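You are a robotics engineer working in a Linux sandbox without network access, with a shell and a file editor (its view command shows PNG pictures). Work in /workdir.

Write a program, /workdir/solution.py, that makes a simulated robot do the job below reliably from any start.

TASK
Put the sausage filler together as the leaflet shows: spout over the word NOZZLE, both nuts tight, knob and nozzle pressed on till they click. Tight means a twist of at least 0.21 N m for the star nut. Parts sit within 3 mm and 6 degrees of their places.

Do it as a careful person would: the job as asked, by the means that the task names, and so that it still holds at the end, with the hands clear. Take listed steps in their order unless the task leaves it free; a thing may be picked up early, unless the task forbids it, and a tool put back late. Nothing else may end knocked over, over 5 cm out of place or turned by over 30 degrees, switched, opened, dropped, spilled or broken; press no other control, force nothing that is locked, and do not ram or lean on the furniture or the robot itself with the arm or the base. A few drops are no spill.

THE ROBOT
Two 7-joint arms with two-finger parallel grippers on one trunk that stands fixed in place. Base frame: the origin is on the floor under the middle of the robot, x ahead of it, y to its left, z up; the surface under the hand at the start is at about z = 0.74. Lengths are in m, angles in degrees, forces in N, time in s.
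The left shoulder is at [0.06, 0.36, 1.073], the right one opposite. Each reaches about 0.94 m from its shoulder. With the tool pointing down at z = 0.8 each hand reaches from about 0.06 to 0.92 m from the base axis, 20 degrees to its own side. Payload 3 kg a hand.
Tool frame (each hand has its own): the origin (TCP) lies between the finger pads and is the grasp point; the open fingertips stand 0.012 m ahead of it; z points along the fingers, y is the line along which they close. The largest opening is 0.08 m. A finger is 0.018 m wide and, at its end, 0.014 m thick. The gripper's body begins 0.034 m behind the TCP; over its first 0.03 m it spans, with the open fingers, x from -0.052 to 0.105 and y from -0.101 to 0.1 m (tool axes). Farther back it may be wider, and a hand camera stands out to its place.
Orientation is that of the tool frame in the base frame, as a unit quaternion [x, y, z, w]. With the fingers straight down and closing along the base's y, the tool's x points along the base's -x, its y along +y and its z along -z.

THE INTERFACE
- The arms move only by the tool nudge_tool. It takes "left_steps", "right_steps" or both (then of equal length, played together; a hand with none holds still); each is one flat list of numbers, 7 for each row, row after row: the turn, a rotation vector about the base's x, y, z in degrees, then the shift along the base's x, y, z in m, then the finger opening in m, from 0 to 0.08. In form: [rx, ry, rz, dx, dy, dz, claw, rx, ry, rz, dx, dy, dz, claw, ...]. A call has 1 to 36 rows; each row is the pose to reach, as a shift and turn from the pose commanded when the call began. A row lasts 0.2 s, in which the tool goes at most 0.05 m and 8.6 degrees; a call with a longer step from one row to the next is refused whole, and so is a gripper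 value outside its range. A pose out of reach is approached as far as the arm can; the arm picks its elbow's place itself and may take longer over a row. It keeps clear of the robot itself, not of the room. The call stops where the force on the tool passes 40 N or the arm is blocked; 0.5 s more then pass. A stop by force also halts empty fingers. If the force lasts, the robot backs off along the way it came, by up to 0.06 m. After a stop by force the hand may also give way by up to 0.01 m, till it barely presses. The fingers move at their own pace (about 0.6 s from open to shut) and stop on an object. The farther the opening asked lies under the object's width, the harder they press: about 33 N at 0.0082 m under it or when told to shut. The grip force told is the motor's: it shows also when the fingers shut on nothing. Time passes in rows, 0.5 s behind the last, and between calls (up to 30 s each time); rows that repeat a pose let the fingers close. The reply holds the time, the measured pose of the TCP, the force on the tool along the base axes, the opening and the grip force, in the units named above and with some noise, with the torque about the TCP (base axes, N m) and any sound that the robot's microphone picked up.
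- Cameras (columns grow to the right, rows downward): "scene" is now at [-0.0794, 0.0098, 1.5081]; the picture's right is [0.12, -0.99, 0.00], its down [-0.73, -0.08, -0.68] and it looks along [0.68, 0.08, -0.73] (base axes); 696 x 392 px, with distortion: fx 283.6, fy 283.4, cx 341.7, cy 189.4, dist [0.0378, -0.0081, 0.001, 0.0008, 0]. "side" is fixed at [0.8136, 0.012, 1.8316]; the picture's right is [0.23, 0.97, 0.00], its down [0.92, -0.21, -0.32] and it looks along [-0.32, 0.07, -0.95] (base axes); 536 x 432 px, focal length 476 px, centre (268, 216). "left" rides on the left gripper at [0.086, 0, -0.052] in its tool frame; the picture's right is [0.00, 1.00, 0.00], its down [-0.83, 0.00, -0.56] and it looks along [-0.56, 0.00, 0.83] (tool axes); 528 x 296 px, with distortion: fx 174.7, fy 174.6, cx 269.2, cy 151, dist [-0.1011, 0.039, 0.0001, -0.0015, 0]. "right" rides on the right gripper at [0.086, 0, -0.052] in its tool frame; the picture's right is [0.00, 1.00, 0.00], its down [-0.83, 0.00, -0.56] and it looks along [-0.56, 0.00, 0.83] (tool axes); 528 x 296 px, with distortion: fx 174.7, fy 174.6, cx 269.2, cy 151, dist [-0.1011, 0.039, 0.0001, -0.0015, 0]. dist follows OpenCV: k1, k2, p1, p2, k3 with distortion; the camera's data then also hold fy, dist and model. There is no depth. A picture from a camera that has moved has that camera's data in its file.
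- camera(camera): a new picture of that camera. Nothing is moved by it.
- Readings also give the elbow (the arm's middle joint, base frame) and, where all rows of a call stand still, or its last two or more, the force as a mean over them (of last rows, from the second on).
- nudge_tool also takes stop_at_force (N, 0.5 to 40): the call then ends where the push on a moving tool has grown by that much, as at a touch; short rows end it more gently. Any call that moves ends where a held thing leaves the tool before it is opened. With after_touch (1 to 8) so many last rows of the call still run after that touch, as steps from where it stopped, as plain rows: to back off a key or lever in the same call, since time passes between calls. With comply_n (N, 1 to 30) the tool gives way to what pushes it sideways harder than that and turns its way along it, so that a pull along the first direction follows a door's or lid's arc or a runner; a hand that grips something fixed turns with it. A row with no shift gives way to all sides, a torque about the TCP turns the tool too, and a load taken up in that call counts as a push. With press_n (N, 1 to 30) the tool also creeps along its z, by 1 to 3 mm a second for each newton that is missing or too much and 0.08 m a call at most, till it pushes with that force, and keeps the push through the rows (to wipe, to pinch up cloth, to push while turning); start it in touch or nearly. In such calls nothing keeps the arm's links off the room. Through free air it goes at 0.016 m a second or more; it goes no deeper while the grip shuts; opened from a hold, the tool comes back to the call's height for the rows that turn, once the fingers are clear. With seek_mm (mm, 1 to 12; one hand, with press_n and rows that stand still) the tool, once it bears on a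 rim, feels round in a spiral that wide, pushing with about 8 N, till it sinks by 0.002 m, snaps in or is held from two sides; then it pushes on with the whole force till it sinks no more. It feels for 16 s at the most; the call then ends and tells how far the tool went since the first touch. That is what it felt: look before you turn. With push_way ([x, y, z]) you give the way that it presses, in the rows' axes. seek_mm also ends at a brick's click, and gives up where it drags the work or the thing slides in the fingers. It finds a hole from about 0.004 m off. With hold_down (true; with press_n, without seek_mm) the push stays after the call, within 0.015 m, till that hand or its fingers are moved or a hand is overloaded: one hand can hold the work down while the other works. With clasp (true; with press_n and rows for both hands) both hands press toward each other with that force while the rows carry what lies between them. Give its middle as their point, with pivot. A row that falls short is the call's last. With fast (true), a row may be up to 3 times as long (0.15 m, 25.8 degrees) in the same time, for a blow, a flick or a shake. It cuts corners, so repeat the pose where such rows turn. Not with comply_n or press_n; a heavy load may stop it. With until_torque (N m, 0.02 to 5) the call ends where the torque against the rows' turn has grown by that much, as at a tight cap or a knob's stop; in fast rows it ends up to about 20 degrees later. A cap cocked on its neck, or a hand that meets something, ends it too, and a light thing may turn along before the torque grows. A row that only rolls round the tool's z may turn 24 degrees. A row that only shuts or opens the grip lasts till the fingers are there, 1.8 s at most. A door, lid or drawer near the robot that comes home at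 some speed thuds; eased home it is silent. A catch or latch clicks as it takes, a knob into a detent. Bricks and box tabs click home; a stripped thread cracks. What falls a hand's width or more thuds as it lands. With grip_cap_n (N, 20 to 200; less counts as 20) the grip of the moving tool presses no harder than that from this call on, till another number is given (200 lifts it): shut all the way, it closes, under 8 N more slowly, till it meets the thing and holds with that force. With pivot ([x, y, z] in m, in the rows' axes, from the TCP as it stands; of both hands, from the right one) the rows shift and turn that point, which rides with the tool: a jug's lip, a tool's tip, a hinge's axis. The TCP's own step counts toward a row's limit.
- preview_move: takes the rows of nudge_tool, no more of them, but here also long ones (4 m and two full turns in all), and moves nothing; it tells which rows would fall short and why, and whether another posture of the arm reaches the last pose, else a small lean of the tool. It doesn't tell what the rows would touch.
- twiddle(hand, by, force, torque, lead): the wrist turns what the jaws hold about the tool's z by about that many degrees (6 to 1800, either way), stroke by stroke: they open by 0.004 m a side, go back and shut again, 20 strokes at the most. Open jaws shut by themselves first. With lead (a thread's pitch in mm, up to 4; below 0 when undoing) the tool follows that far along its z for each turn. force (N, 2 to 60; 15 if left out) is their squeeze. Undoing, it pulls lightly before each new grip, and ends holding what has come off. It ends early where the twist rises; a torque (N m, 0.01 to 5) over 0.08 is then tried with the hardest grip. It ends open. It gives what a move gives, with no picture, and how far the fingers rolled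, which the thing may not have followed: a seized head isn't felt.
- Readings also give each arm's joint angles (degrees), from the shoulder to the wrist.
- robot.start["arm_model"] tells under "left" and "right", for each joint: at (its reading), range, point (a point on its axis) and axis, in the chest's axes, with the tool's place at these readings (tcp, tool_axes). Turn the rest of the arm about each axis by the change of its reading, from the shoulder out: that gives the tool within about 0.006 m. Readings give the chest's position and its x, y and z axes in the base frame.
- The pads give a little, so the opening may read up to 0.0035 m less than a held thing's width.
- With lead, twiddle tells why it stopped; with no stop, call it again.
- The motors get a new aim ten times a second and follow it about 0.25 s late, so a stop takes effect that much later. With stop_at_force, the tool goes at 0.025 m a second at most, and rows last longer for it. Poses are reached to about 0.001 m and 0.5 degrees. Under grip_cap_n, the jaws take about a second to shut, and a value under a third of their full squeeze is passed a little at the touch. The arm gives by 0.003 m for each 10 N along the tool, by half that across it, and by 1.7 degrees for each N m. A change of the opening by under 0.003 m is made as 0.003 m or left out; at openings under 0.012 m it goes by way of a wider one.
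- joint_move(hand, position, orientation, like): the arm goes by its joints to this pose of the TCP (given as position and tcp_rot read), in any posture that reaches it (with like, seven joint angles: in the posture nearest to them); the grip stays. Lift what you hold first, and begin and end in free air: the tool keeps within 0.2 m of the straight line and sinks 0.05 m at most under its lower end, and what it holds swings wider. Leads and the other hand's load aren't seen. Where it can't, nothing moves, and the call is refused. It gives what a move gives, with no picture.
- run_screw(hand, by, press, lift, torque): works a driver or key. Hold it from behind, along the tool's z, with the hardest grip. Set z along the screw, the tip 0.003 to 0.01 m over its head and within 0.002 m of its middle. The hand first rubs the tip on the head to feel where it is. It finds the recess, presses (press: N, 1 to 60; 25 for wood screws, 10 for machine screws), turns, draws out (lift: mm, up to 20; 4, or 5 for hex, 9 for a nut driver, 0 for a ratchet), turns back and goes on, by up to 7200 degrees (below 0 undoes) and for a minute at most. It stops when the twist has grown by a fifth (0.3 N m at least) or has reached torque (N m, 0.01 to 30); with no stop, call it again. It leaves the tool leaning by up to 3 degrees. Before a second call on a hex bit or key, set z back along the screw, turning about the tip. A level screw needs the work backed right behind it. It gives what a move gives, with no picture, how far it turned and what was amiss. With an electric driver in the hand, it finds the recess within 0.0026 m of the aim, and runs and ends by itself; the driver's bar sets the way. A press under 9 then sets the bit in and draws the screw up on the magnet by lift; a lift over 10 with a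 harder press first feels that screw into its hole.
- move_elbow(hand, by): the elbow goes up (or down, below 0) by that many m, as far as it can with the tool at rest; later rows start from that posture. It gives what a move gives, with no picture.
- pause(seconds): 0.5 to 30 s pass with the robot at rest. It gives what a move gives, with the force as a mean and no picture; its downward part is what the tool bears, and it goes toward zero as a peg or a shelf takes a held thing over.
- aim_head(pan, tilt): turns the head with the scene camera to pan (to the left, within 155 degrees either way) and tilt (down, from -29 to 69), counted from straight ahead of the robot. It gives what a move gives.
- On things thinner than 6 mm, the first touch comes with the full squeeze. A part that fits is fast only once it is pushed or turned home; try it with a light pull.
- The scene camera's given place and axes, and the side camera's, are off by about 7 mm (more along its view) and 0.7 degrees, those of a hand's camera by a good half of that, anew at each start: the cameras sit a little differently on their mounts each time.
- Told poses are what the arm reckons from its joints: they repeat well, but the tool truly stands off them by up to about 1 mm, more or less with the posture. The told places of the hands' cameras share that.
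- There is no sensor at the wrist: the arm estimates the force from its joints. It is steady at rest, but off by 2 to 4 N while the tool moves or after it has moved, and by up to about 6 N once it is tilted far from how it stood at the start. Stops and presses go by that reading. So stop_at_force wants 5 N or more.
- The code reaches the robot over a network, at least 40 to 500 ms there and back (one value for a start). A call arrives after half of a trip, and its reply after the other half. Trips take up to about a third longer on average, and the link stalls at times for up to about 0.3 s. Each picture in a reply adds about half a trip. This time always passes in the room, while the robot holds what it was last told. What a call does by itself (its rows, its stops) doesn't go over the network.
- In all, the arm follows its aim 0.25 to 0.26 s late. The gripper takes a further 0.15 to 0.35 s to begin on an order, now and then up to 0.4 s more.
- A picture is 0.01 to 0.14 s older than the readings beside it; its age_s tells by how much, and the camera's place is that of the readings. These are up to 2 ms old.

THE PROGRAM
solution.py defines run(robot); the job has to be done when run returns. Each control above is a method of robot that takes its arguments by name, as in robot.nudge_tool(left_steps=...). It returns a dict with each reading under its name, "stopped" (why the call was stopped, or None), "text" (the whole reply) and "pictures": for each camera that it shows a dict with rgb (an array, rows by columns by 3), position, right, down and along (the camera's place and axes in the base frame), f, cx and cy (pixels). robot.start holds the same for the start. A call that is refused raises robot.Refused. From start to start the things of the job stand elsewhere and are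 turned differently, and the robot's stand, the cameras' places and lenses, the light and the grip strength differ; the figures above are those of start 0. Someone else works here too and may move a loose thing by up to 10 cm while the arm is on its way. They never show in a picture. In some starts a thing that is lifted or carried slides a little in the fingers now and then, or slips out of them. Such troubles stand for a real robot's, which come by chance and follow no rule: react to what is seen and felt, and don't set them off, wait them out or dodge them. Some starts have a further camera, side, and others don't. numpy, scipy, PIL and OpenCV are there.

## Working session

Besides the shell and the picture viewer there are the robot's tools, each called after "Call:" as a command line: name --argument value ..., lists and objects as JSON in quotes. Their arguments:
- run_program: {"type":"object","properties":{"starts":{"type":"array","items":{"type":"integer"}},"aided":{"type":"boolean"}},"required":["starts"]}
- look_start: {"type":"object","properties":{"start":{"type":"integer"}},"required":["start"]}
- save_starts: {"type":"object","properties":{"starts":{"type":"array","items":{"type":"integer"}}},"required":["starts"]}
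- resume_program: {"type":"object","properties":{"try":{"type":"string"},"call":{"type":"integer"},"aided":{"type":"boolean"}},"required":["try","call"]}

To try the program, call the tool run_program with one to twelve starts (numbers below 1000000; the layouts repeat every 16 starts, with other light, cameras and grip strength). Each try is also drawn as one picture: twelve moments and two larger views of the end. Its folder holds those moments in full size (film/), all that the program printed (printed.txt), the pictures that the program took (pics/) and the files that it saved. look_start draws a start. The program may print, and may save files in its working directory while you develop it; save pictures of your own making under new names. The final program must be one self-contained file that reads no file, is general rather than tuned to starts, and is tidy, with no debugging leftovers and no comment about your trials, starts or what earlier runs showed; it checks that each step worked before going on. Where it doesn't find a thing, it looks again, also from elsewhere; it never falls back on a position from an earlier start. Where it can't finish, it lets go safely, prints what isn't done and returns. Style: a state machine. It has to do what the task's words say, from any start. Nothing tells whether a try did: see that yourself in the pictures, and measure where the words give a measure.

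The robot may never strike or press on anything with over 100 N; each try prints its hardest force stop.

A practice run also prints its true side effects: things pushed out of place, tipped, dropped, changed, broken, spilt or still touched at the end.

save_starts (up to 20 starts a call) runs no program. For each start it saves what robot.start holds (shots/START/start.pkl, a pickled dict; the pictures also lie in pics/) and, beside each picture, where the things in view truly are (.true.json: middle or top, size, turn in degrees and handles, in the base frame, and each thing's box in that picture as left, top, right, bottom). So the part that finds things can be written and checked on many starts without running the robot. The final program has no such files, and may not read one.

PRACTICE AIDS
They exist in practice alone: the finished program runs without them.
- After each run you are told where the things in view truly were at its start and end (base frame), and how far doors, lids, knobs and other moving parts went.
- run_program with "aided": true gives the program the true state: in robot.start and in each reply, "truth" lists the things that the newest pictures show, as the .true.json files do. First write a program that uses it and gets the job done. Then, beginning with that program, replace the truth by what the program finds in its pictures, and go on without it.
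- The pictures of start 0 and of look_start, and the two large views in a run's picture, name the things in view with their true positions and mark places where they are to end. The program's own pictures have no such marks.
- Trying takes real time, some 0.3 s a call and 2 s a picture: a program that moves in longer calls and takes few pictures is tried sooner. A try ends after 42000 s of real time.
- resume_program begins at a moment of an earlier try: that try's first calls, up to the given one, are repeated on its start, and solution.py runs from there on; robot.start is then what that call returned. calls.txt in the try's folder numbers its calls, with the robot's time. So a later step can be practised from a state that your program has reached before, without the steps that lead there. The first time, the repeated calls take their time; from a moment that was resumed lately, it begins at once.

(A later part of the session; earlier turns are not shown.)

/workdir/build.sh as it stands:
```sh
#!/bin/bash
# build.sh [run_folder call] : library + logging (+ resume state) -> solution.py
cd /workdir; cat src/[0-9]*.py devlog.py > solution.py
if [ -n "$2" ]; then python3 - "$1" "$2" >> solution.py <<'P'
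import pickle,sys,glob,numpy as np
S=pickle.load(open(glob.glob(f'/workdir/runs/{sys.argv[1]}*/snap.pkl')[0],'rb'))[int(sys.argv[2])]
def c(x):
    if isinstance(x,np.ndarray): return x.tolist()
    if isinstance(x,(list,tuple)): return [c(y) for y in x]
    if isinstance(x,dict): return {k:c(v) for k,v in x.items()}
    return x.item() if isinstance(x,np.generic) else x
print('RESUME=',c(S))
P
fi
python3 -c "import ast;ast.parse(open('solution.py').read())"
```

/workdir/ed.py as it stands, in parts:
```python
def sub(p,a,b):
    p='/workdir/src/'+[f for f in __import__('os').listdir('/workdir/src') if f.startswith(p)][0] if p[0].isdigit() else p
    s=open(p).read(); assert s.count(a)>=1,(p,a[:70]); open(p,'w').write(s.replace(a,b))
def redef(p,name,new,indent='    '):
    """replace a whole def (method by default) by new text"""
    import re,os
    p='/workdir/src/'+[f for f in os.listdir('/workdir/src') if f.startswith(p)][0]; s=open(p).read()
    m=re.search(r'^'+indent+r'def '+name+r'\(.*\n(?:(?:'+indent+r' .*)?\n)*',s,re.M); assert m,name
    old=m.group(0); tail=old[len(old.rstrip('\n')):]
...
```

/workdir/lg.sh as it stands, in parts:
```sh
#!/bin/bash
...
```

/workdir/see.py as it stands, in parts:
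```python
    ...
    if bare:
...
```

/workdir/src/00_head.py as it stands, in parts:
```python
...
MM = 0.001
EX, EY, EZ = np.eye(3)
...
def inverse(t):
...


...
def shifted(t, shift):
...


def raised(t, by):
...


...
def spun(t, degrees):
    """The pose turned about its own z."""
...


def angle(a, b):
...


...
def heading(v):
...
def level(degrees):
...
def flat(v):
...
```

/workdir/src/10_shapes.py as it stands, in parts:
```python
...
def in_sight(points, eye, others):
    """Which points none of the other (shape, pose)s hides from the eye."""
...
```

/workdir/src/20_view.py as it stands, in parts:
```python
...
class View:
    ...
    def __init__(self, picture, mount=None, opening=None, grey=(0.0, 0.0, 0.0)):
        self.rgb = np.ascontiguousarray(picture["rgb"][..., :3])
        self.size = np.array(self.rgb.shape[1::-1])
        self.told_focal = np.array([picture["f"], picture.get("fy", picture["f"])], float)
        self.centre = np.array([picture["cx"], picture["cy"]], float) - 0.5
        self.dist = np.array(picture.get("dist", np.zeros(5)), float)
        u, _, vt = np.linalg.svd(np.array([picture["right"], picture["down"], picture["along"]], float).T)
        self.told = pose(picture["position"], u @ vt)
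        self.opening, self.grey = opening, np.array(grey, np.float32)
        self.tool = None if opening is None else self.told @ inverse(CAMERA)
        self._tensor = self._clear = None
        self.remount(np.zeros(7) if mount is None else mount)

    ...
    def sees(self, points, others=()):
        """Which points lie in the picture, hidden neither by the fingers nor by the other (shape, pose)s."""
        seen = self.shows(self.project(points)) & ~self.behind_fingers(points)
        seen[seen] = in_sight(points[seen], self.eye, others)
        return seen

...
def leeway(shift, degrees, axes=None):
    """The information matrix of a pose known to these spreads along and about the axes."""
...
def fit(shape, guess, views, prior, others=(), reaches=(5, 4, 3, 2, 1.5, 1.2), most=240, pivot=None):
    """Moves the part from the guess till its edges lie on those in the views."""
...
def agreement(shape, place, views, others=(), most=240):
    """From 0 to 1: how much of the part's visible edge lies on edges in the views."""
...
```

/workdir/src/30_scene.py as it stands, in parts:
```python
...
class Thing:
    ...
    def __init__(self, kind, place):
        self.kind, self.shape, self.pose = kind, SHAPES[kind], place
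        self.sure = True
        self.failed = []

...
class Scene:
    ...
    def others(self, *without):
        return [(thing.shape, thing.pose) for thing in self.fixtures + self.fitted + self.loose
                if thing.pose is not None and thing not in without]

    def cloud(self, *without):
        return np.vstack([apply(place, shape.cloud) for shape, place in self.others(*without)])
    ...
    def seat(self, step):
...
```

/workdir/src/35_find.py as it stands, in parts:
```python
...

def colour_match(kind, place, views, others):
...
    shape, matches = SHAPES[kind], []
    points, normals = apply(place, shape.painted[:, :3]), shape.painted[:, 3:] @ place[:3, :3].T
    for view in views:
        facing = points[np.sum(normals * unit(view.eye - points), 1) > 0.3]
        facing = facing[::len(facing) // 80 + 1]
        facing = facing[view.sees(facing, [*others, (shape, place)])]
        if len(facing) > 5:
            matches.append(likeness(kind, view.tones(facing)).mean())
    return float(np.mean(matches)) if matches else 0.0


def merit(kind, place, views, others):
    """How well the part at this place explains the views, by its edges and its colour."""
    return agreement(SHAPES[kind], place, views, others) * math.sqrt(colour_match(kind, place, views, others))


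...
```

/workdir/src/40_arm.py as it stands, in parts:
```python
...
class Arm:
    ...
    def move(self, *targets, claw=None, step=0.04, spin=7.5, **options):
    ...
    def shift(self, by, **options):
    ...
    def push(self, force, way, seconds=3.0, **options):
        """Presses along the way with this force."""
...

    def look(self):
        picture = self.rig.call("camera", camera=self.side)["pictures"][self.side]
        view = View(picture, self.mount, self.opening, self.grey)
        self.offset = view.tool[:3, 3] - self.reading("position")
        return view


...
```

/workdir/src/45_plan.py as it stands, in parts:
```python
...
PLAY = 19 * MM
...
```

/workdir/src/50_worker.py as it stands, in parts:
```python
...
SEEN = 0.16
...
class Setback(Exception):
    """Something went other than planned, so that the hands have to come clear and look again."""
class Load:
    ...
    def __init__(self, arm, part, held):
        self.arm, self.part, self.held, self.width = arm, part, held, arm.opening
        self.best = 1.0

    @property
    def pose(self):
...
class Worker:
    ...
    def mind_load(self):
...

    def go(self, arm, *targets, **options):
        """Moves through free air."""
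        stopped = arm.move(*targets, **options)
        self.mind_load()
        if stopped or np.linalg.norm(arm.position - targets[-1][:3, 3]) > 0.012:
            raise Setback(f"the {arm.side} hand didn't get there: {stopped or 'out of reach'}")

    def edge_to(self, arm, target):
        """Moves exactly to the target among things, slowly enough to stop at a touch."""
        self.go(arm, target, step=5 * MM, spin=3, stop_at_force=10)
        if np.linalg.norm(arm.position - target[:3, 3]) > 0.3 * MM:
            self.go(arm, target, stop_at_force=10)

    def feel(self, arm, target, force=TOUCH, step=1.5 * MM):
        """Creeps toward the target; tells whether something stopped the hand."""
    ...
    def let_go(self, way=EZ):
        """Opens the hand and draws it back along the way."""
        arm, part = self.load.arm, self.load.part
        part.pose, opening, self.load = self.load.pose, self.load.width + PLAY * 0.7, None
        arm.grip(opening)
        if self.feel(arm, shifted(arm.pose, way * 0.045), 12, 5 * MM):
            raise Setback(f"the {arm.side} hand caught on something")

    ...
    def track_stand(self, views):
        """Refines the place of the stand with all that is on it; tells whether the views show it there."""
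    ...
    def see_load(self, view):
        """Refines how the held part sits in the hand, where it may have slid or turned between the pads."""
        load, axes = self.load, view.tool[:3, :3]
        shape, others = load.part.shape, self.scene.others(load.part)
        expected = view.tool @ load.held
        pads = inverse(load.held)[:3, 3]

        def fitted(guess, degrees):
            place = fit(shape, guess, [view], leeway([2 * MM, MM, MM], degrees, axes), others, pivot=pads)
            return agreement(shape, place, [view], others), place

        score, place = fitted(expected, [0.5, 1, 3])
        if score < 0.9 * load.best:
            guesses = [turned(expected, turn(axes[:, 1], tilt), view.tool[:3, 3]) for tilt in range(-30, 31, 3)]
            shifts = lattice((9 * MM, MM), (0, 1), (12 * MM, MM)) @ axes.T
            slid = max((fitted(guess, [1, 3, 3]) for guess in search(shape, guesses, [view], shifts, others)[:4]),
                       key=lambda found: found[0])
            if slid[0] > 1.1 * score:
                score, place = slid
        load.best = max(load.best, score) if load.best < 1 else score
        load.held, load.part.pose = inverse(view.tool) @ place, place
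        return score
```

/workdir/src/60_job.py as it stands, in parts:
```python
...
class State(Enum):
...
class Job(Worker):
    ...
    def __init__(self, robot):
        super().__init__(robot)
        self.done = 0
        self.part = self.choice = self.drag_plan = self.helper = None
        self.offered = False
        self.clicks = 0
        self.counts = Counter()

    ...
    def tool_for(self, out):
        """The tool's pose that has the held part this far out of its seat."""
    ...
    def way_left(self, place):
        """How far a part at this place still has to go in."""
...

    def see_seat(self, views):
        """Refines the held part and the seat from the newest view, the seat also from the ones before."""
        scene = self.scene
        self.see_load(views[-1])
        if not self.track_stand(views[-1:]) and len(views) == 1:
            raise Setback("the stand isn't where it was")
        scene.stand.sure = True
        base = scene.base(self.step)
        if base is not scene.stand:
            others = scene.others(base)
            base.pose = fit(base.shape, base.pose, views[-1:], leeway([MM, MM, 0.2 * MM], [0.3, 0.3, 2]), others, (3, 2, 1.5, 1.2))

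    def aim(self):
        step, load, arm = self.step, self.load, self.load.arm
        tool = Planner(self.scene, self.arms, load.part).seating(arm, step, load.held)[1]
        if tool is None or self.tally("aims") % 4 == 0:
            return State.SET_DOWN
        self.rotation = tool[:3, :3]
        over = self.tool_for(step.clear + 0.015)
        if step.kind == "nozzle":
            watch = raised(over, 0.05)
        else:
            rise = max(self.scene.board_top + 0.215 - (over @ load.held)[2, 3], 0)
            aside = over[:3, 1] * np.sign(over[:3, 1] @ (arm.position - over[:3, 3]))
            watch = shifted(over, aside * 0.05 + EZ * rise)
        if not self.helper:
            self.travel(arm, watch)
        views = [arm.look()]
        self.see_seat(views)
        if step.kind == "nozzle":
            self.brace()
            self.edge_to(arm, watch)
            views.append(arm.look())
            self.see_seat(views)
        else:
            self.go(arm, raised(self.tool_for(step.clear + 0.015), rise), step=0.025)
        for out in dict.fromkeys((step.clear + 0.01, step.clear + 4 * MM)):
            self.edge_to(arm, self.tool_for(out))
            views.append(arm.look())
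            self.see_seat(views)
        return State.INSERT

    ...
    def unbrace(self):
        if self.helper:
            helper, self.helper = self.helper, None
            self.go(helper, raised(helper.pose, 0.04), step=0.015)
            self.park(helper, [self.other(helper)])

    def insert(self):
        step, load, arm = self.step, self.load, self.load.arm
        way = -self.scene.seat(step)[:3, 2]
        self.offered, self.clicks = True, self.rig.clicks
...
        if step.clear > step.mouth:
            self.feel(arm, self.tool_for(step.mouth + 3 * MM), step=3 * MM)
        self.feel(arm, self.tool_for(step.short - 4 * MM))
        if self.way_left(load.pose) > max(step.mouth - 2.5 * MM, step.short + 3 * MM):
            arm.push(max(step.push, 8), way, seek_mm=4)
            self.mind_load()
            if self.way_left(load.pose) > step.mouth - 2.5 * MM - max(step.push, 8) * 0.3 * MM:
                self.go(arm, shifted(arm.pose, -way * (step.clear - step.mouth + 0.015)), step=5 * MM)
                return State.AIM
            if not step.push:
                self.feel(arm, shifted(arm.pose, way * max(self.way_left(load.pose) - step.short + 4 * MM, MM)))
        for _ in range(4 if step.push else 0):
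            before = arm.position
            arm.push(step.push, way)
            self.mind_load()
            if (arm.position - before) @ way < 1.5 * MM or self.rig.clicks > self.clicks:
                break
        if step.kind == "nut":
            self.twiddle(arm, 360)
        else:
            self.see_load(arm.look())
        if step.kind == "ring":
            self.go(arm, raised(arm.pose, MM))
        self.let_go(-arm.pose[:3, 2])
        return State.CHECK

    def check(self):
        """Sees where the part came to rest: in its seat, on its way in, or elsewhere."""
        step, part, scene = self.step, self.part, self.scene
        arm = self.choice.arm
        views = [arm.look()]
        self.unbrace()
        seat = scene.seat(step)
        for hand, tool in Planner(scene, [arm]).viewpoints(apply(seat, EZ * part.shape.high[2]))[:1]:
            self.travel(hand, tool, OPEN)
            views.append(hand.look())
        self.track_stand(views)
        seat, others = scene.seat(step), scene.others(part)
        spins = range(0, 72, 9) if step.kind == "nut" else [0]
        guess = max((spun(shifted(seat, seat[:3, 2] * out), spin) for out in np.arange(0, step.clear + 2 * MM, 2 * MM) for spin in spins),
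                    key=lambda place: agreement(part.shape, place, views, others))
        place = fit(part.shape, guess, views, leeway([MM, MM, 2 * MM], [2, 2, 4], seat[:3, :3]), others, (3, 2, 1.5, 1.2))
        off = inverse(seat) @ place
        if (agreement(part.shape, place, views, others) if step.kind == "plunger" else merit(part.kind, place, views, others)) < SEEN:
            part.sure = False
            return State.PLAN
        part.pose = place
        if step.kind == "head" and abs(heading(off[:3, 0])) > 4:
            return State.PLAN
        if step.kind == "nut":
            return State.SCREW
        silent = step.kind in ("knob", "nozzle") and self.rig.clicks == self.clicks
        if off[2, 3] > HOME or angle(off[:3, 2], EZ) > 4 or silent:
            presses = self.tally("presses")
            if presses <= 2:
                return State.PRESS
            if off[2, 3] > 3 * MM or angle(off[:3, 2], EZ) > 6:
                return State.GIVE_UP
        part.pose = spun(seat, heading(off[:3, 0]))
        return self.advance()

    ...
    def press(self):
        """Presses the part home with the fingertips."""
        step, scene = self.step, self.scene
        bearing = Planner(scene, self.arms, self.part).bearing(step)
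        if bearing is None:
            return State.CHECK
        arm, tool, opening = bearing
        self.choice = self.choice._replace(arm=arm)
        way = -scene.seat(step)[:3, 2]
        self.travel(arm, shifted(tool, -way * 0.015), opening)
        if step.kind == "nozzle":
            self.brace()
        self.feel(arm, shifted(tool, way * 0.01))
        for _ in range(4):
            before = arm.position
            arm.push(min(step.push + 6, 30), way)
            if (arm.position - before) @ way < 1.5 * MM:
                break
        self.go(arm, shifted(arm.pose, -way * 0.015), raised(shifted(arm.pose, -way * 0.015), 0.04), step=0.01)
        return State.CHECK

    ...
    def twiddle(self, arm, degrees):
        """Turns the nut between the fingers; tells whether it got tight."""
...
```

```bash
cd /workdir; ./lg.sh 015 140 182 all | cut -c1-170; grep stock runs/015*/log.txt | cut -c1-60
```

```text
#140 t265 nud l p[672.8 441.2 953.] F[0.1, -1.1, -1.9] w0.0092 
#141 camera left [49]
 load 0.70 [-1. 0.4 161.6] ax[0.008 -0.002 -1.] yaw165.1 err[1. -0. 0.] tilt0/0
== AIM step3 plunger
#142 t270 nud l p[639.5 53.6 1129.] F[1.1, -0.4, -2.2] w0.0092 
#143 camera left [50]
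 load 0.60 [-1.3 0.2 161.8] ax[0.008 0. -1.] yaw165.2 err[0. -1. -1.] tilt0/0
 stand True 0.55 [596.1 30.2 751.9] yaw0.2 err[1. 0. 1.] tilt0/0
 base [597.1 29.5 806.4] ax[0.001 -0.003 1.] yaw2.2
#144 t272 nud l p[596.2 28.6 1129.] F[-0.7, -0.1, -2.5] w0.0092 
#145 t275 nud l sf=10 p[596.1 28.4 1083.1] F[0.8, -1.5, -1.4] w0.0092 
#146 t276 nud l sf=10 p[596.5 28.4 1082.2] F[0.8, -1.2, -1.7] w0.0092 
#147 camera left [51]
 load 0.63 [-1.3 0.3 162.] ax[0.007 -0.001 -1.] yaw165.1 err[1. -0. -1.] tilt0/1
 stand True 0.53 [595.7 29.2 751.9] yaw-0.4 err[1. -1. 1.] tilt0/0
 base [597.1 28.4 806.4] ax[0. -0.005 1.] yaw1.6
#148 t278 nud l sf=10 p[596.3 27.2 1077.2] F[0.9, -1.0, -1.8] w0.0092 
#149 t279 nud l sf=10 p[596.3 27.1 1077.3] F[0.9, -1.0, -1.8] w0.0092 
#150 camera left [52]
 load 0.65 [-1.3 0.3 162.1] ax[0.006 -0.001 -1.] yaw165.1 err[0. -1. -1.] tilt0/1
 stand True 0.55 [595.6 27.7 751.9] yaw-0.2 err[1. -2. 1.] tilt0/0
 base [597.5 26.4 806.4] ax[0.001 -0.006 1.] yaw1.9
== INSERT step3 plunger
#151 t281 nud l sf=10 p[596.3 24.9 1076.2] F[0.8, -0.8, -2.2] w0.0092 
#152 t282 nud l sf=10 p[596.3 24.9 1076.1] F[0.5, -0.9, -2.2] w0.0092 
#153 t284 nud l sf=7.0 p[597.1 25.2 1072.7] F[0.8, -0.9, -0.7] w0.0092 TOUCH
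 left 104.6 [0.7 -0.3]
#154 t304 nud l press_n=28.0 seek_mm=4 p[596.2 26.6 1026.5] F[-0.6, 0.1, 24.1] w0.0096 the left tool went since the first touch: [-0.001, 0.0016, -0.0462]
 left 58.8 [8.9 -4.3]
#155 t308 nud l press_n=28.0 p[596.2 27.1 1026.1] F[-1.4, 1.4, 26.4] w0.0096 
#156 camera left [53]
 load 0.47 [-69.9 -1.9 155.7] ax[0.461 0.014 -0.887] yaw164.4 err[9. -16. -5.] tilt30/12
#157 t311 nud l p[597.8 26.6 1026.5] F[0.5, -1.1, -0.2] w0.0224 
#158 t314 nud l sf=12 p[592.5 28. 1056.2] F[1.8, -1.5, -1.8] w0.0224 
== CHECK step3 plunger
#159 camera left [54]
#160 t316 nud l p[588.7 39.1 1088.8] F[0.7, -1.1, -0.7] w0.0799 
#161 camera left [55]
 stand True 0.44 [595.2 30. 751.8] yaw-0.3 err[0. 0. 1.] tilt0/0
 check PRESS 0.48 [595.7 30. 897.4] ax[0.013 -0.017 1.] yaw2.0 err[24. -32. 41.] tilt1/31
== PRESS step3 plunger
#162 t319 nud l p[597.8 26.8 1090.7] F[-0.5, -0.3, -0.8] w0.0 
#163 t323 nud l sf=7.0 p[596.6 27.1 1066.1] F[0.1, -0.8, -0.6] w0.0 
#164 t327 nud l press_n=30.0 p[596.7 27.3 985.8] F[0.5, -0.9, -0.3] w0.0 
#165 t331 nud l press_n=30.0 p[597.4 31. 948.7] F[-5.0, 7.4, 29.6] w0.0 
#166 t334 nud l press_n=30.0 p[597.8 31.2 948.5] F[-4.0, 6.9, 29.1] w0.0 
#167 t337 nud l p[596.2 27.7 989.3] F[1.3, -0.2, -1.6] w0.0 
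!! SETBACK the left hand didn't get there: out of reach
== RECOVER step3 plunger
#168 t339 nud l p[596.3 27.7 989.3] F[1.3, -0.2, -1.6] w0.0119 
#169 t342 nud l sf=15 p[596.4 28. 1033.9] F[0.7, -1.3, -0.9] w0.0119 
== CHECK step3 plunger
#170 camera left [56]
 stand True 0.48 [595.3 30.2 751.8] yaw-0.3 err[0. 0. 1.] tilt0/0
 check PRESS 0.48 [595.7 30.1 899.5] ax[0.015 -0.019 1.] yaw1.8 err[22. -31. 43.] tilt1/31
== PRESS step3 plunger
#171 t345 nud l p[597.7 27.1 1092.8] F[0.8, -1.2, -1.3] w0.0 
#172 t349 nud l sf=7.0 p[597.7 26.7 1068.2] F[-0.2, -0.3, -1.2] w0.0 
#173 t353 nud l press_n=30.0 p[597.7 26.6 988.5] F[-0.1, -0.5, -1.2] w0.0 
#174 t357 nud l press_n=30.0 p[598. 29.9 948.4] F[-4.6, 6.3, 29.2] w0.0 
#175 t360 nud l press_n=30.0 p[598. 30.2 947.9] F[-3.6, 5.9, 30.2] w0.0 
#176 t363 nud l p[597.3 27.3 987.4] F[1.1, -0.2, -2.0] w0.0 
!! SETBACK the left hand didn't get there: out of reach
== RECOVER step3 plunger
#177 t365 nud l p[597.3 27.3 987.3] F[1.1, -0.2, -2.0] w0.0119 
#178 t368 nud l sf=15 p[597.6 27.2 1032.8] F[-0.8, -0.1, -1.4] w0.0119 
== CHECK step3 plunger
#179 camera left [57]
 stand True 0.48 [595.4 29.8 751.7] yaw-0.2 err[0. -0. 1.] tilt0/0
 check GIVE_UP 0.48 [596. 29.4 899.2] ax[0.013 -0.016 1.] yaw1.9 err[22. -32. 44.] tilt1/30
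== GIVE_UP step3 plunger
#180 t370 nud l p[597.5 27.1 1032.7] F[-0.8, -0.1, -1.4] w0.0241 
#181 t373 nud l sf=15 p[597.3 27.1 1077.] F[-0.5, 0.8, -1.6] w0.0241 
#182 t377 nud l p[349.6 500.3 1100.2] F[1.1, -1.3, -1.2] w0.0241 
  stock stand True [595.7  28.6 752.6] ax[0. 0. 1.] yaw0.0
  stock leaflet True [841.4  -3.  742.5] ax[ 0.001 -0.001  1
  stock bar rests True [ 620.7 -251.6  752.6] ax[0. 0. 1.] y
  stock ring rests True [445.4 249.3 752.6] ax[0. 0. 1.] yaw
  stock holder False [ 445.6 -171.6  752.6] ax[-0.  0.  1.] 
  stock bar True [ 620.7 -251.6  766.6] ax[0. 0. 1.] yaw-0.0
  stock ring True [445.4 249.3 760.6] ax[-0. -0.  1.] yaw-7.
  stock head True [610.5 249.3 752.6] ax[-0.  0.  1.] yaw-2.
  stock barrel True [562.3 451.  752.6] ax[-0. -0.  1.] yaw0
  stock plunger True [673.  440.  752.6] ax[-0.  0.  1.] yaw
  stock nozzle False [ 408.5 -227.4  767.5] ax[ 0.887 -0.455
  stock knob True [ 614.  -392.2  752.6] ax[-0.  0.  1.] yaw
  stock bush True [455.6  77.1 752.6] ax[-0.  0.  1.] yaw2.2
  stock nut True [ 598.6 -122.5  752.6] ax[0. 0. 1.] yaw24.0
  stock nut True [471.5 -76.  752.6] ax[0. 0. 1.] yaw52.2
```

```bash
cd /workdir; python3 see.py 015 500 barrel,plunger,head,stand 50 51 52; cp tmp/see.png tmp/s1.png; python3 see.py 015 500 -barrel,plunger,head,stand 50 51 52; python3 -c "
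import cv2,numpy as np; a=cv2.imread('tmp/s1.png'); b=cv2.imread('tmp/see.png'); w=min(a.shape[1],b.shape[1]); cv2.imwrite('tmp/see.png',np.vstack([a[:,:w],b[:,:w]]))"
```

```text
(no output)
```

View /workdir/tmp/see.png

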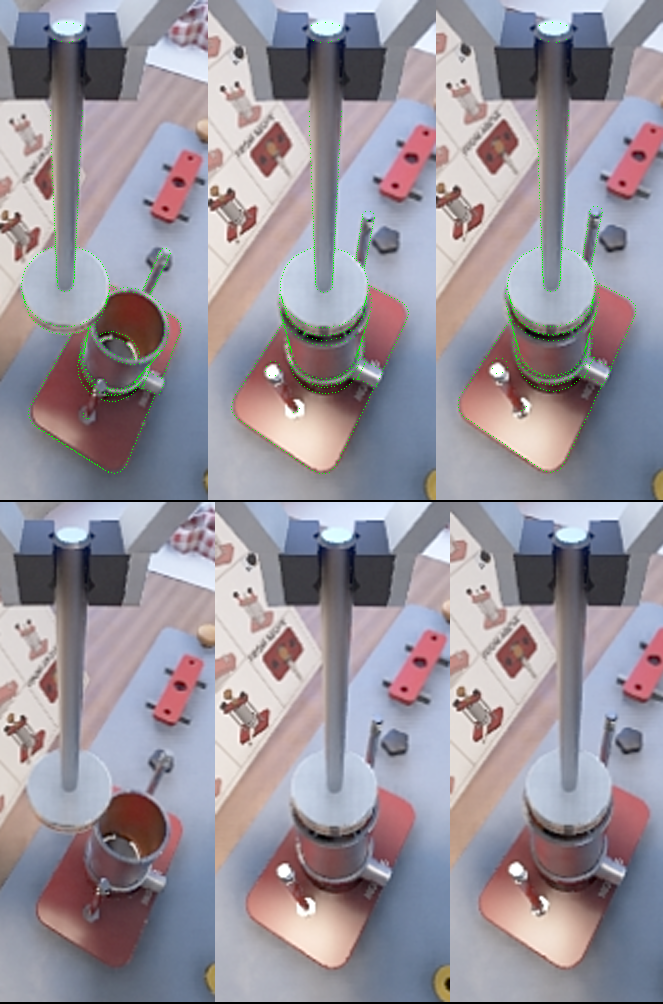

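```bash
cd /workdir; ./lg.sh 014 155 158 all | grep '^#'; ./lg.sh 014 125 128 all | grep '^#'; grep -n "press_n" -A3 runs/008_start0/log.txt | grep '#' | cut -c1-150 | head -24; sed -n 154,158p runs/014_start0/calls.txt
```

```text
#155 t297 nud l press_n=28.0 p[596.4 29. 966.3] F[-3.3, 0.4, 25.7] w0.0099 
#156 camera left [53]
#157 t300 nud l p[596.8 29.2 966.4] F[-1.2, -0.9, -1.0] w0.0231 
#158 t303 nud l sf=12 p[594. 30.5 997.2] F[-0.4, -1.5, -1.5] w0.0231 
#125 t242 nud l press_n=14.0 p[595.4 30.5 903.9] F[-1.0, 0.6, 11.1] w0.0591 
#126 camera left [43]
#127 t245 nud l p[595.4 30.6 904.1] F[0.1, -0.3, -0.8] w0.0723 
#128 t248 nud l sf=12 p[594.8 31.6 942.2] F[0.5, 0.5, -0.2] w0.0723 
111:#91 t151.1 nudge_t l press_n=15 p[0.5948, 0.0301, 0.9028] F[-3.8, 2.3, 12.6] M[0.16, 0.16, -0.08] w0.0591 g33.3 
112-#92 t153.7 nudge_t l  p[0.5948, 0.03, 0.9028] F[0.2, -0.6, -0.9] M[0.05, 0.0, -0.06] w0.0799 g0.1 
113-#93 t155.1 nudge_t l  p[0.5942, 0.0307, 0.9448] F[0.8, -1.3, -0.3] M[0.16, 0.1, 0.06] w0.0799 g0.1 
114-#94 camera left [28] held barrel
144:#115 t192.6 nudge_t l press_n=12 p[0.595, 0.0303, 0.966] F[0.6, -2.5, 12.2] M[0.11, 0.03, 0.02] w0.0099 g33.1 
145-#116 camera left [34] held plunger
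147-#117 t195.2 nudge_t l  p[0.595, 0.0303, 0.9661] F[0.3, -0.2, -1.3] M[0.14, 0.04, 0.04] w0.0399 g0.0 
182:#143 t236.9 nudge_t r press_n=8 seek_mm=4 p[0.5955, 0.0623, 0.9254] F[-1.8, -0.9, -0.5] M[0.15, -0.15, 0.14] w0.036 g33.3 the right tool went sinc
183-#144 t237.8 nudge_t r stop_at_force=8 p[0.5952, 0.0622, 0.9254] F[-1.7, -1.2, 3.4] M[0.06, 0.02, 0.01] w0.036 g33.1 
185-#145 camera right [43] held bar
215:#167 t273.1 nudge_t r press_n=20 p[0.5963, 0.0312, 0.9395] F[-1.0, -2.9, 20.2] M[0.14, 0.03, 0.16] w0.0271 g32.5 
216-#168 camera right [50] held bush
218-#169 t276.2 nudge_t r  p[0.5962, 0.0312, 0.9397] F[-0.4, -0.9, -0.2] M[0.12, -0.02, 0.12] w0.0403 g0.1 
154 292.9 s nudge_tool
155 296.7 s nudge_tool
156 296.9 s camera
157 300.4 s nudge_tool
158 303.1 s nudge_tool
```

```bash
cd /workdir; python3 - <<'E'
from ed import *
sub('20','''        self._tensor = self._clear = None
''','''        self.carried = []
        self._tensor = self._clear = None
''')
sub('20','''hidden neither by the fingers nor by the other (shape, pose)s."""''','''hidden neither by the hand and its load nor by the other (shape, pose)s."""''')
sub('20','in_sight(points[seen], self.eye, others)','in_sight(points[seen], self.eye, [*self.carried, *others])')
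sub('30','''        self.sure = True
''','''        self.sure, self.held = True, False
''')
sub('30','''                if thing.pose is not None and thing not in without]

    def cloud''','''                if thing.pose is not None and not thing.held and thing not in without]

    def cloud''')
sub('35','def merit(kind, place, views, others):','def merit(kind, place, views, others, unseen=0.0):')
sub('35','colour_match(kind, place, views, others))','colour_match(kind, place, views, others, unseen))')
sub('35','''def colour_match(kind, place, views, others):
    """From 0 to 1: how well the part's visible faces have its colour."""''','''def colour_match(kind, place, views, others, unseen):
    """From 0 to 1: how well the part's visible faces have its colour; `unseen` where none is visible."""''')
sub('35','if matches else 0.0','if matches else unseen')
sub('40','''    def look(self):''','''    def relax(self, way):
        """Takes back the push that a press along the way has left."""
        give = 0.25 * MM * (1 + (way @ self.pose[:3, 2]) ** 2)
        self.shift(-way * give * max(-self.force @ way - 1, 0), step=4 * MM)

    def look(self):''')
sub('50','''        self.best = 1.0
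''','''        self.best = 1.0
        part.held = True
''')
sub('50','''        if stopped or np.linalg.norm(arm.position - targets[-1][:3, 3]) > 0.012:
''','''        if not stopped and np.linalg.norm(arm.position - targets[-1][:3, 3]) > within:
            stopped = arm.move(targets[-1], **options)
            self.mind_load()
        if stopped or np.linalg.norm(arm.position - targets[-1][:3, 3]) > 8 * MM:
''')
sub('50','def go(self, arm, *targets, **options):','def go(self, arm, *targets, within=3 * MM, **options):')
redef('50','edge_to','''
    def edge_to(self, arm, target):
        """Moves exactly to the target among things, slowly enough to stop at a touch."""
        self.go(arm, target, within=0.3 * MM, step=5 * MM, spin=3, stop_at_force=10)
''')
sub('50','''        part.pose, opening, self.load = self.load.pose, self.load.width + PLAY * 0.7, None
''','''        opening = self.load.width + PLAY * 0.7
        if not self.load.lost:
            part.pose = self.load.pose
        part.held, self.load = False, None
''')
sub('50','''        load.held, load.part.pose = inverse(view.tool) @ place, place
''','''        load.held, load.part.pose, view.carried = inverse(view.tool) @ place, place, [(shape, place)]
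''')
redef('60','see_seat','''
    def see_seat(self, views):
        """Refines the held part from the newest view, and its seat from all the views since the stand last moved."""
        scene = self.scene
        self.see_load(views[-1])
        before, base = scene.stand.pose, scene.base(self.step)
        base.pose = before @ self.base_on_stand
        shown = self.track_stand(views[-1:])
        if len(views) == 1 and not shown:
            raise Setback("the stand isn't where it was")
        if shown and flat(scene.stand.pose[:3, 3] - before[:3, 3]) > 4 * MM:
            del views[:-1]
        self.track_stand(views)
        scene.stand.sure = True
        if base is not scene.stand:
            base.pose = fit(base.shape, base.pose, views, leeway([0.3 * MM, 0.3 * MM, 0.05 * MM], [0.05, 0.05, 1.5]),
                            scene.others(base), (2, 1.5, 1.2))
''')
sub('60','''        self.rotation = tool[:3, :3]
''','''        self.rotation = tool[:3, :3]
        self.base_on_stand = inverse(self.scene.stand.pose) @ self.scene.base(step).pose
''')
sub('60','''        self.part = self.choice = self.drag_plan = self.helper = None
''','''        self.part = self.choice = self.drag_plan = self.helper = self.rotation = self.base_on_stand = None
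''')
redef('60','insert','''
    def insert(self):
        step, load, arm = self.step, self.load, self.load.arm
        way = -self.scene.seat(step)[:3, 2]
        self.clicks = self.rig.clicks
        self.edge_to(arm, self.tool_for(step.clear + 3 * MM))
        if step.clear > step.mouth:
            self.feel(arm, self.tool_for(step.mouth + 3 * MM), step=3 * MM)
        self.offered = True
        if not (self.hop_in(way) if step.kind == "plunger" else self.seek_in(way)):
            self.go(arm, shifted(arm.pose, -way * (step.clear + 0.015 - self.way_left(load.pose))), step=5 * MM)
            self.offered = False
            return State.AIM
        if step.push:
            self.push_home(arm, step.push, way, self.way_left(load.pose))
        if step.kind == "nut":
            self.twiddle(arm, 360)
        else:
            self.see_load(arm.look())
        if step.kind == "ring":
            self.go(arm, raised(arm.pose, MM))
        self.let_go(-arm.pose[:3, 2])
        return State.CHECK

    def seek_in(self, way):
        """Takes the part through the seat's mouth, feeling round for it if need be; tells whether it went in."""
        step, load, arm = self.step, self.load, self.load.arm
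        entered = max(step.mouth - 2.5 * MM, step.short + 3 * MM)
        self.feel(arm, self.tool_for(step.short - 4 * MM))
        if self.way_left(load.pose) < entered:
            return True
        arm.push(8, way, seek_mm=4)
        self.mind_load()
        arm.relax(way)
        self.see_load(arm.look())
        left = self.way_left(load.pose)
        if left < entered and not step.push:
            self.feel(arm, shifted(arm.pose, way * max(left - step.short + 4 * MM, MM)))
        return left < entered

    def hop_in(self, way):
        """The same for the long plunger, which would tip in the fingers if it were rubbed on the rim."""
        step, load, arm = self.step, self.load, self.load.arm
        for aside in [np.zeros(3)] + [level(degrees) * 1.7 * MM for degrees in (0, 180, 60, 240, 120, 300)]:
            self.edge_to(arm, shifted(self.tool_for(step.mouth + 3 * MM), aside))
            self.feel(arm, shifted(self.tool_for(step.mouth - 0.012), aside))
            if self.way_left(load.pose) > step.mouth - 6 * MM:
                arm.push(step.push, way, 1.0)
                self.mind_load()
                arm.relax(way)
            if self.way_left(load.pose) < step.mouth - 6 * MM:
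                return True
            self.go(arm, raised(arm.pose, 5 * MM))
            self.see_load(arm.look())
        return False

    def push_home(self, arm, force, way, left):
        """Presses on till the part clicks or goes no farther."""
        start = arm.position
        for _ in range(6):
            before = arm.position
            arm.push(force, way, 2.0)
            self.mind_load()
            if (arm.position - before) @ way < MM or (arm.position - start) @ way > left + 4 * MM:
                break
        arm.relax(way)
''')
sub('60','''        guess = max((spun(shifted(seat, seat[:3, 2] * out), spin) for out in np.arange(0, step.clear + 2 * MM, 2 * MM) for spin in spins),
                    key=lambda place: agreement(part.shape, place, views, others))
''','''        guesses = [spun(shifted(seat, seat[:3, 2] * out), spin) for out in np.arange(0, step.clear + MM, 2 * MM) for spin in spins]
        guess = max([*guesses, part.pose], key=lambda place: merit(part.kind, place, views, others, 0.5))
''')
sub('60','''        if (agreement(part.shape, place, views, others) if step.kind == "plunger" else merit(part.kind, place, views, others)) < SEEN:
            part.sure = False
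            return State.PLAN
        part.pose = place
        if step.kind == "head" and abs(heading(off[:3, 0])) > 4:
            return State.PLAN
''','''        if merit(part.kind, place, views, others, 0.5) < SEEN:
            part.sure = False
            return State.PLAN
        part.pose = place
        if angle(off[:3, 2], EZ) > 10 or (step.kind == "head" and abs(heading(off[:3, 0])) > 4):
            return State.PLAN
''')
sub('60','''        part.pose = spun(seat, heading(off[:3, 0]))
''','''        part.pose = spun(seat @ pose(off[:3, 3] * (1, 1, 0) * (step.base == "stand")), heading(off[:3, 0]))
''')
sub('60','''        self.feel(arm, shifted(tool, way * 0.01))
        for _ in range(4):
            before = arm.position
            arm.push(min(step.push + 6, 30), way)
            if (arm.position - before) @ way < 1.5 * MM:
                break
''','''        if self.feel(arm, shifted(tool, way * 0.01)):
            self.push_home(arm, min(step.push + 6, 30), way, self.way_left(self.part.pose))
''')
sub('60','''            self.go(helper, raised(helper.pose, 0.04), step=0.015)''','''            helper.relax(-EZ)
            self.go(helper, raised(helper.pose, 0.04), step=0.015)''')
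E
./build.sh; grep "PLAN step3" runs/015*/log.txt
```

```text
== PLAN step3 after call 130
```

Call:
run_program --starts '[0]' --aided true

```text
start 0: the program ran to its end; ended at 812 s after 396 calls; force stops 0; side effects: none; picture: runs/016_start0/film.png
truly, at the start (base frame, m): outlet head middle [0.599, 0.25, 0.775], turned -90.0 degrees; sealing ring middle [0.445, 0.25, 0.762], turned -90.0 degrees; filler barrel middle [0.562, 0.452, 0.804], turned 8.0 degrees; plunger middle [0.673, 0.441, 0.835], turned -85.0 degrees; cross bar middle [0.62, -0.25, 0.772], turned -90.0 degrees; guide bush middle [0.455, 0.078, 0.762], turned 57.0 degrees; star nut middle [0.598, -0.121, 0.763], turned -30.0 degrees; star nut middle [0.471, -0.075, 0.763], turned -2.0 degrees; plunger knob middle [0.614, -0.391, 0.767], turned 55.0 degrees; filling nozzle middle [0.445, -0.245, 0.763], turned -27.0 degrees; filler stand middle [0.595, 0.03, 0.846], turned -90.0 degrees; grey chopping board middle [0.535, 0.03, 0.753], turned -90.0 degrees; leaflet middle [0.839, -0.001, 0.873], turned -87.0 degrees
truly, at the end (base frame, m): outlet head middle [0.585, 0.029, 0.791], turned -87.0 degrees; sealing ring middle [0.596, 0.029, 0.804], turned -140.0 degrees; filler barrel middle [0.595, 0.03, 0.859], turned -34.0 degrees; plunger middle [0.596, 0.029, 0.891], turned -129.0 degrees; cross bar middle [0.62, -0.25, 0.772], turned -90.0 degrees; guide bush middle [0.455, 0.078, 0.762], turned 57.0 degrees; star nut middle [0.598, -0.121, 0.763], turned -30.0 degrees; star nut middle [0.471, -0.075, 0.763], turned -2.0 degrees; plunger knob middle [0.614, -0.391, 0.767], turned 55.0 degrees; filling nozzle middle [0.447, -0.243, 0.762], turned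 43.0 degrees; pepper pot middle [0.505, -0.655, 0.773], turned -90.0 degrees; salt pot middle [0.505, -0.735, 0.773], turned -90.0 degrees
Not done: plunger, cross bar, guide bush, right star nut, left star nut, knob, nozzle.
```

```bash
cd /workdir; ./lg.sh 016 140 175 | cut -c1-150; python3 see.py 016 420 plunger 54 55 56
```

```text
#140 t258 nud l sf=7.0 p[672.4 440.6 913.1] F[0.6, 0.3, -0.2] w0.029 
[49] load 0.70 [-1.4 -0. 161.8] ax[0.013 0. -1.] yaw165.4 err[0. -1. 0.] tilt0/0
== AIM step3 plunger
[50] load 0.61 [-1.8 -0.1 162.] ax[0.015 0.001 -1.] yaw165.6 err[0. -0. -1.] tilt0/0
 stand True 0.53 [595.8 30.4 752.3] ax[-0. 0.001 1.] yaw0.2 err[1. 0. 2.] tilt0/0
 stand True 0.53 [595.8 30.4 752.2] ax[-0. 0.001 1.] yaw0.3 err[1. 0. 2.] tilt0/0
 base [596. 29. 806.7] yaw1.7
[51] load 0.61 [-1.9 0.1 162.2] ax[0.013 0. -1.] yaw165.5 err[1. -1. -1.] tilt0/1
 stand True 0.59 [595.7 29.1 752.2] ax[-0. 0.001 1.] yaw-0.0 err[1. -1. 2.] tilt0/0
 stand True 0.57 [595.6 29.1 752.1] ax[-0. 0.001 0.999] yaw-0.1 err[1. -1. 2.] tilt0/0
 base [595.8 28.1 806.6] ax[-0. 0.001 0.999] yaw1.2
[52] load 0.63 [-1.9 0.1 162.3] ax[0.012 0. -1.] yaw165.6 err[1. -1. -1.] tilt0/0
 stand True 0.57 [595.9 29.1 752.1] ax[-0. 0.001 0.997] yaw-0.3 err[1. -1. 1.] tilt0/0
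 stand True 0.56 [595.6 29.4 752.1] ax[-0. 0.001 0.992] yaw-0.4 err[1. -0. 1.] tilt0/0
 base [595.6 28.3 806.1] ax[-0. 0.001 0.991] yaw0.9
== INSERT step3 plunger
#156 t283 nud l sf=7.0 p[594.9 28.2 1067.8] F[0.4, -0.2, -3.2] w0.0096 TOUCH
 left 98.9 [0.5 -0.6]
 left 98.9 [0.5 -0.6]
 left 98.9 [0.5 -0.6]
#157 t285 nud l press_n=28.0 p[595.6 27.9 1033.4] F[-0.3, -1.1, 10.6] w0.0096 
#158 t288 nud l press_n=28.0 p[595.7 27.8 996.5] F[0.1, -1.4, 10.6] w0.0096 
#159 t291 nud l press_n=28.0 p[597.2 27.9 967.3] F[-0.1, -0.3, 23.4] w0.0099 
#160 t294 nud l press_n=28.0 p[597.5 27.4 967.3] F[-0.9, 1.3, 27.8] w0.0099 
[53] load 0.61 [-3.2 -0.5 161.8] ax[0.014 0.002 -1.] yaw165.6 err[3. -3. -2.] tilt1/1
#164 t301 nud l sf=12 p[594.7 28.7 1009.7] F[0.2, 0.1, -0.7] w0.0228 
== CHECK step3 plunger
[54]
[55] stand True 0.52 [595.2 30.5 752.2] ax[-0. 0.001 0.975] yaw-1.1 err[0. 1. -1.] tilt0/0
 check PLAN 0.05 [598.1 24.7 805.7] ax[-0.007 0.014 1.] yaw-46.2 err[2. -3. -2.] tilt1/1
== PLAN step3 after call 167
== SEARCH step3 plunger
 closely plunger False 0.05 [598.1 24.7 805.7] ax[-0.007 0.014 1.] yaw-46.2 err[2. -3. -2.] tilt1/1
[56]
[57]
[58]
[59]
```

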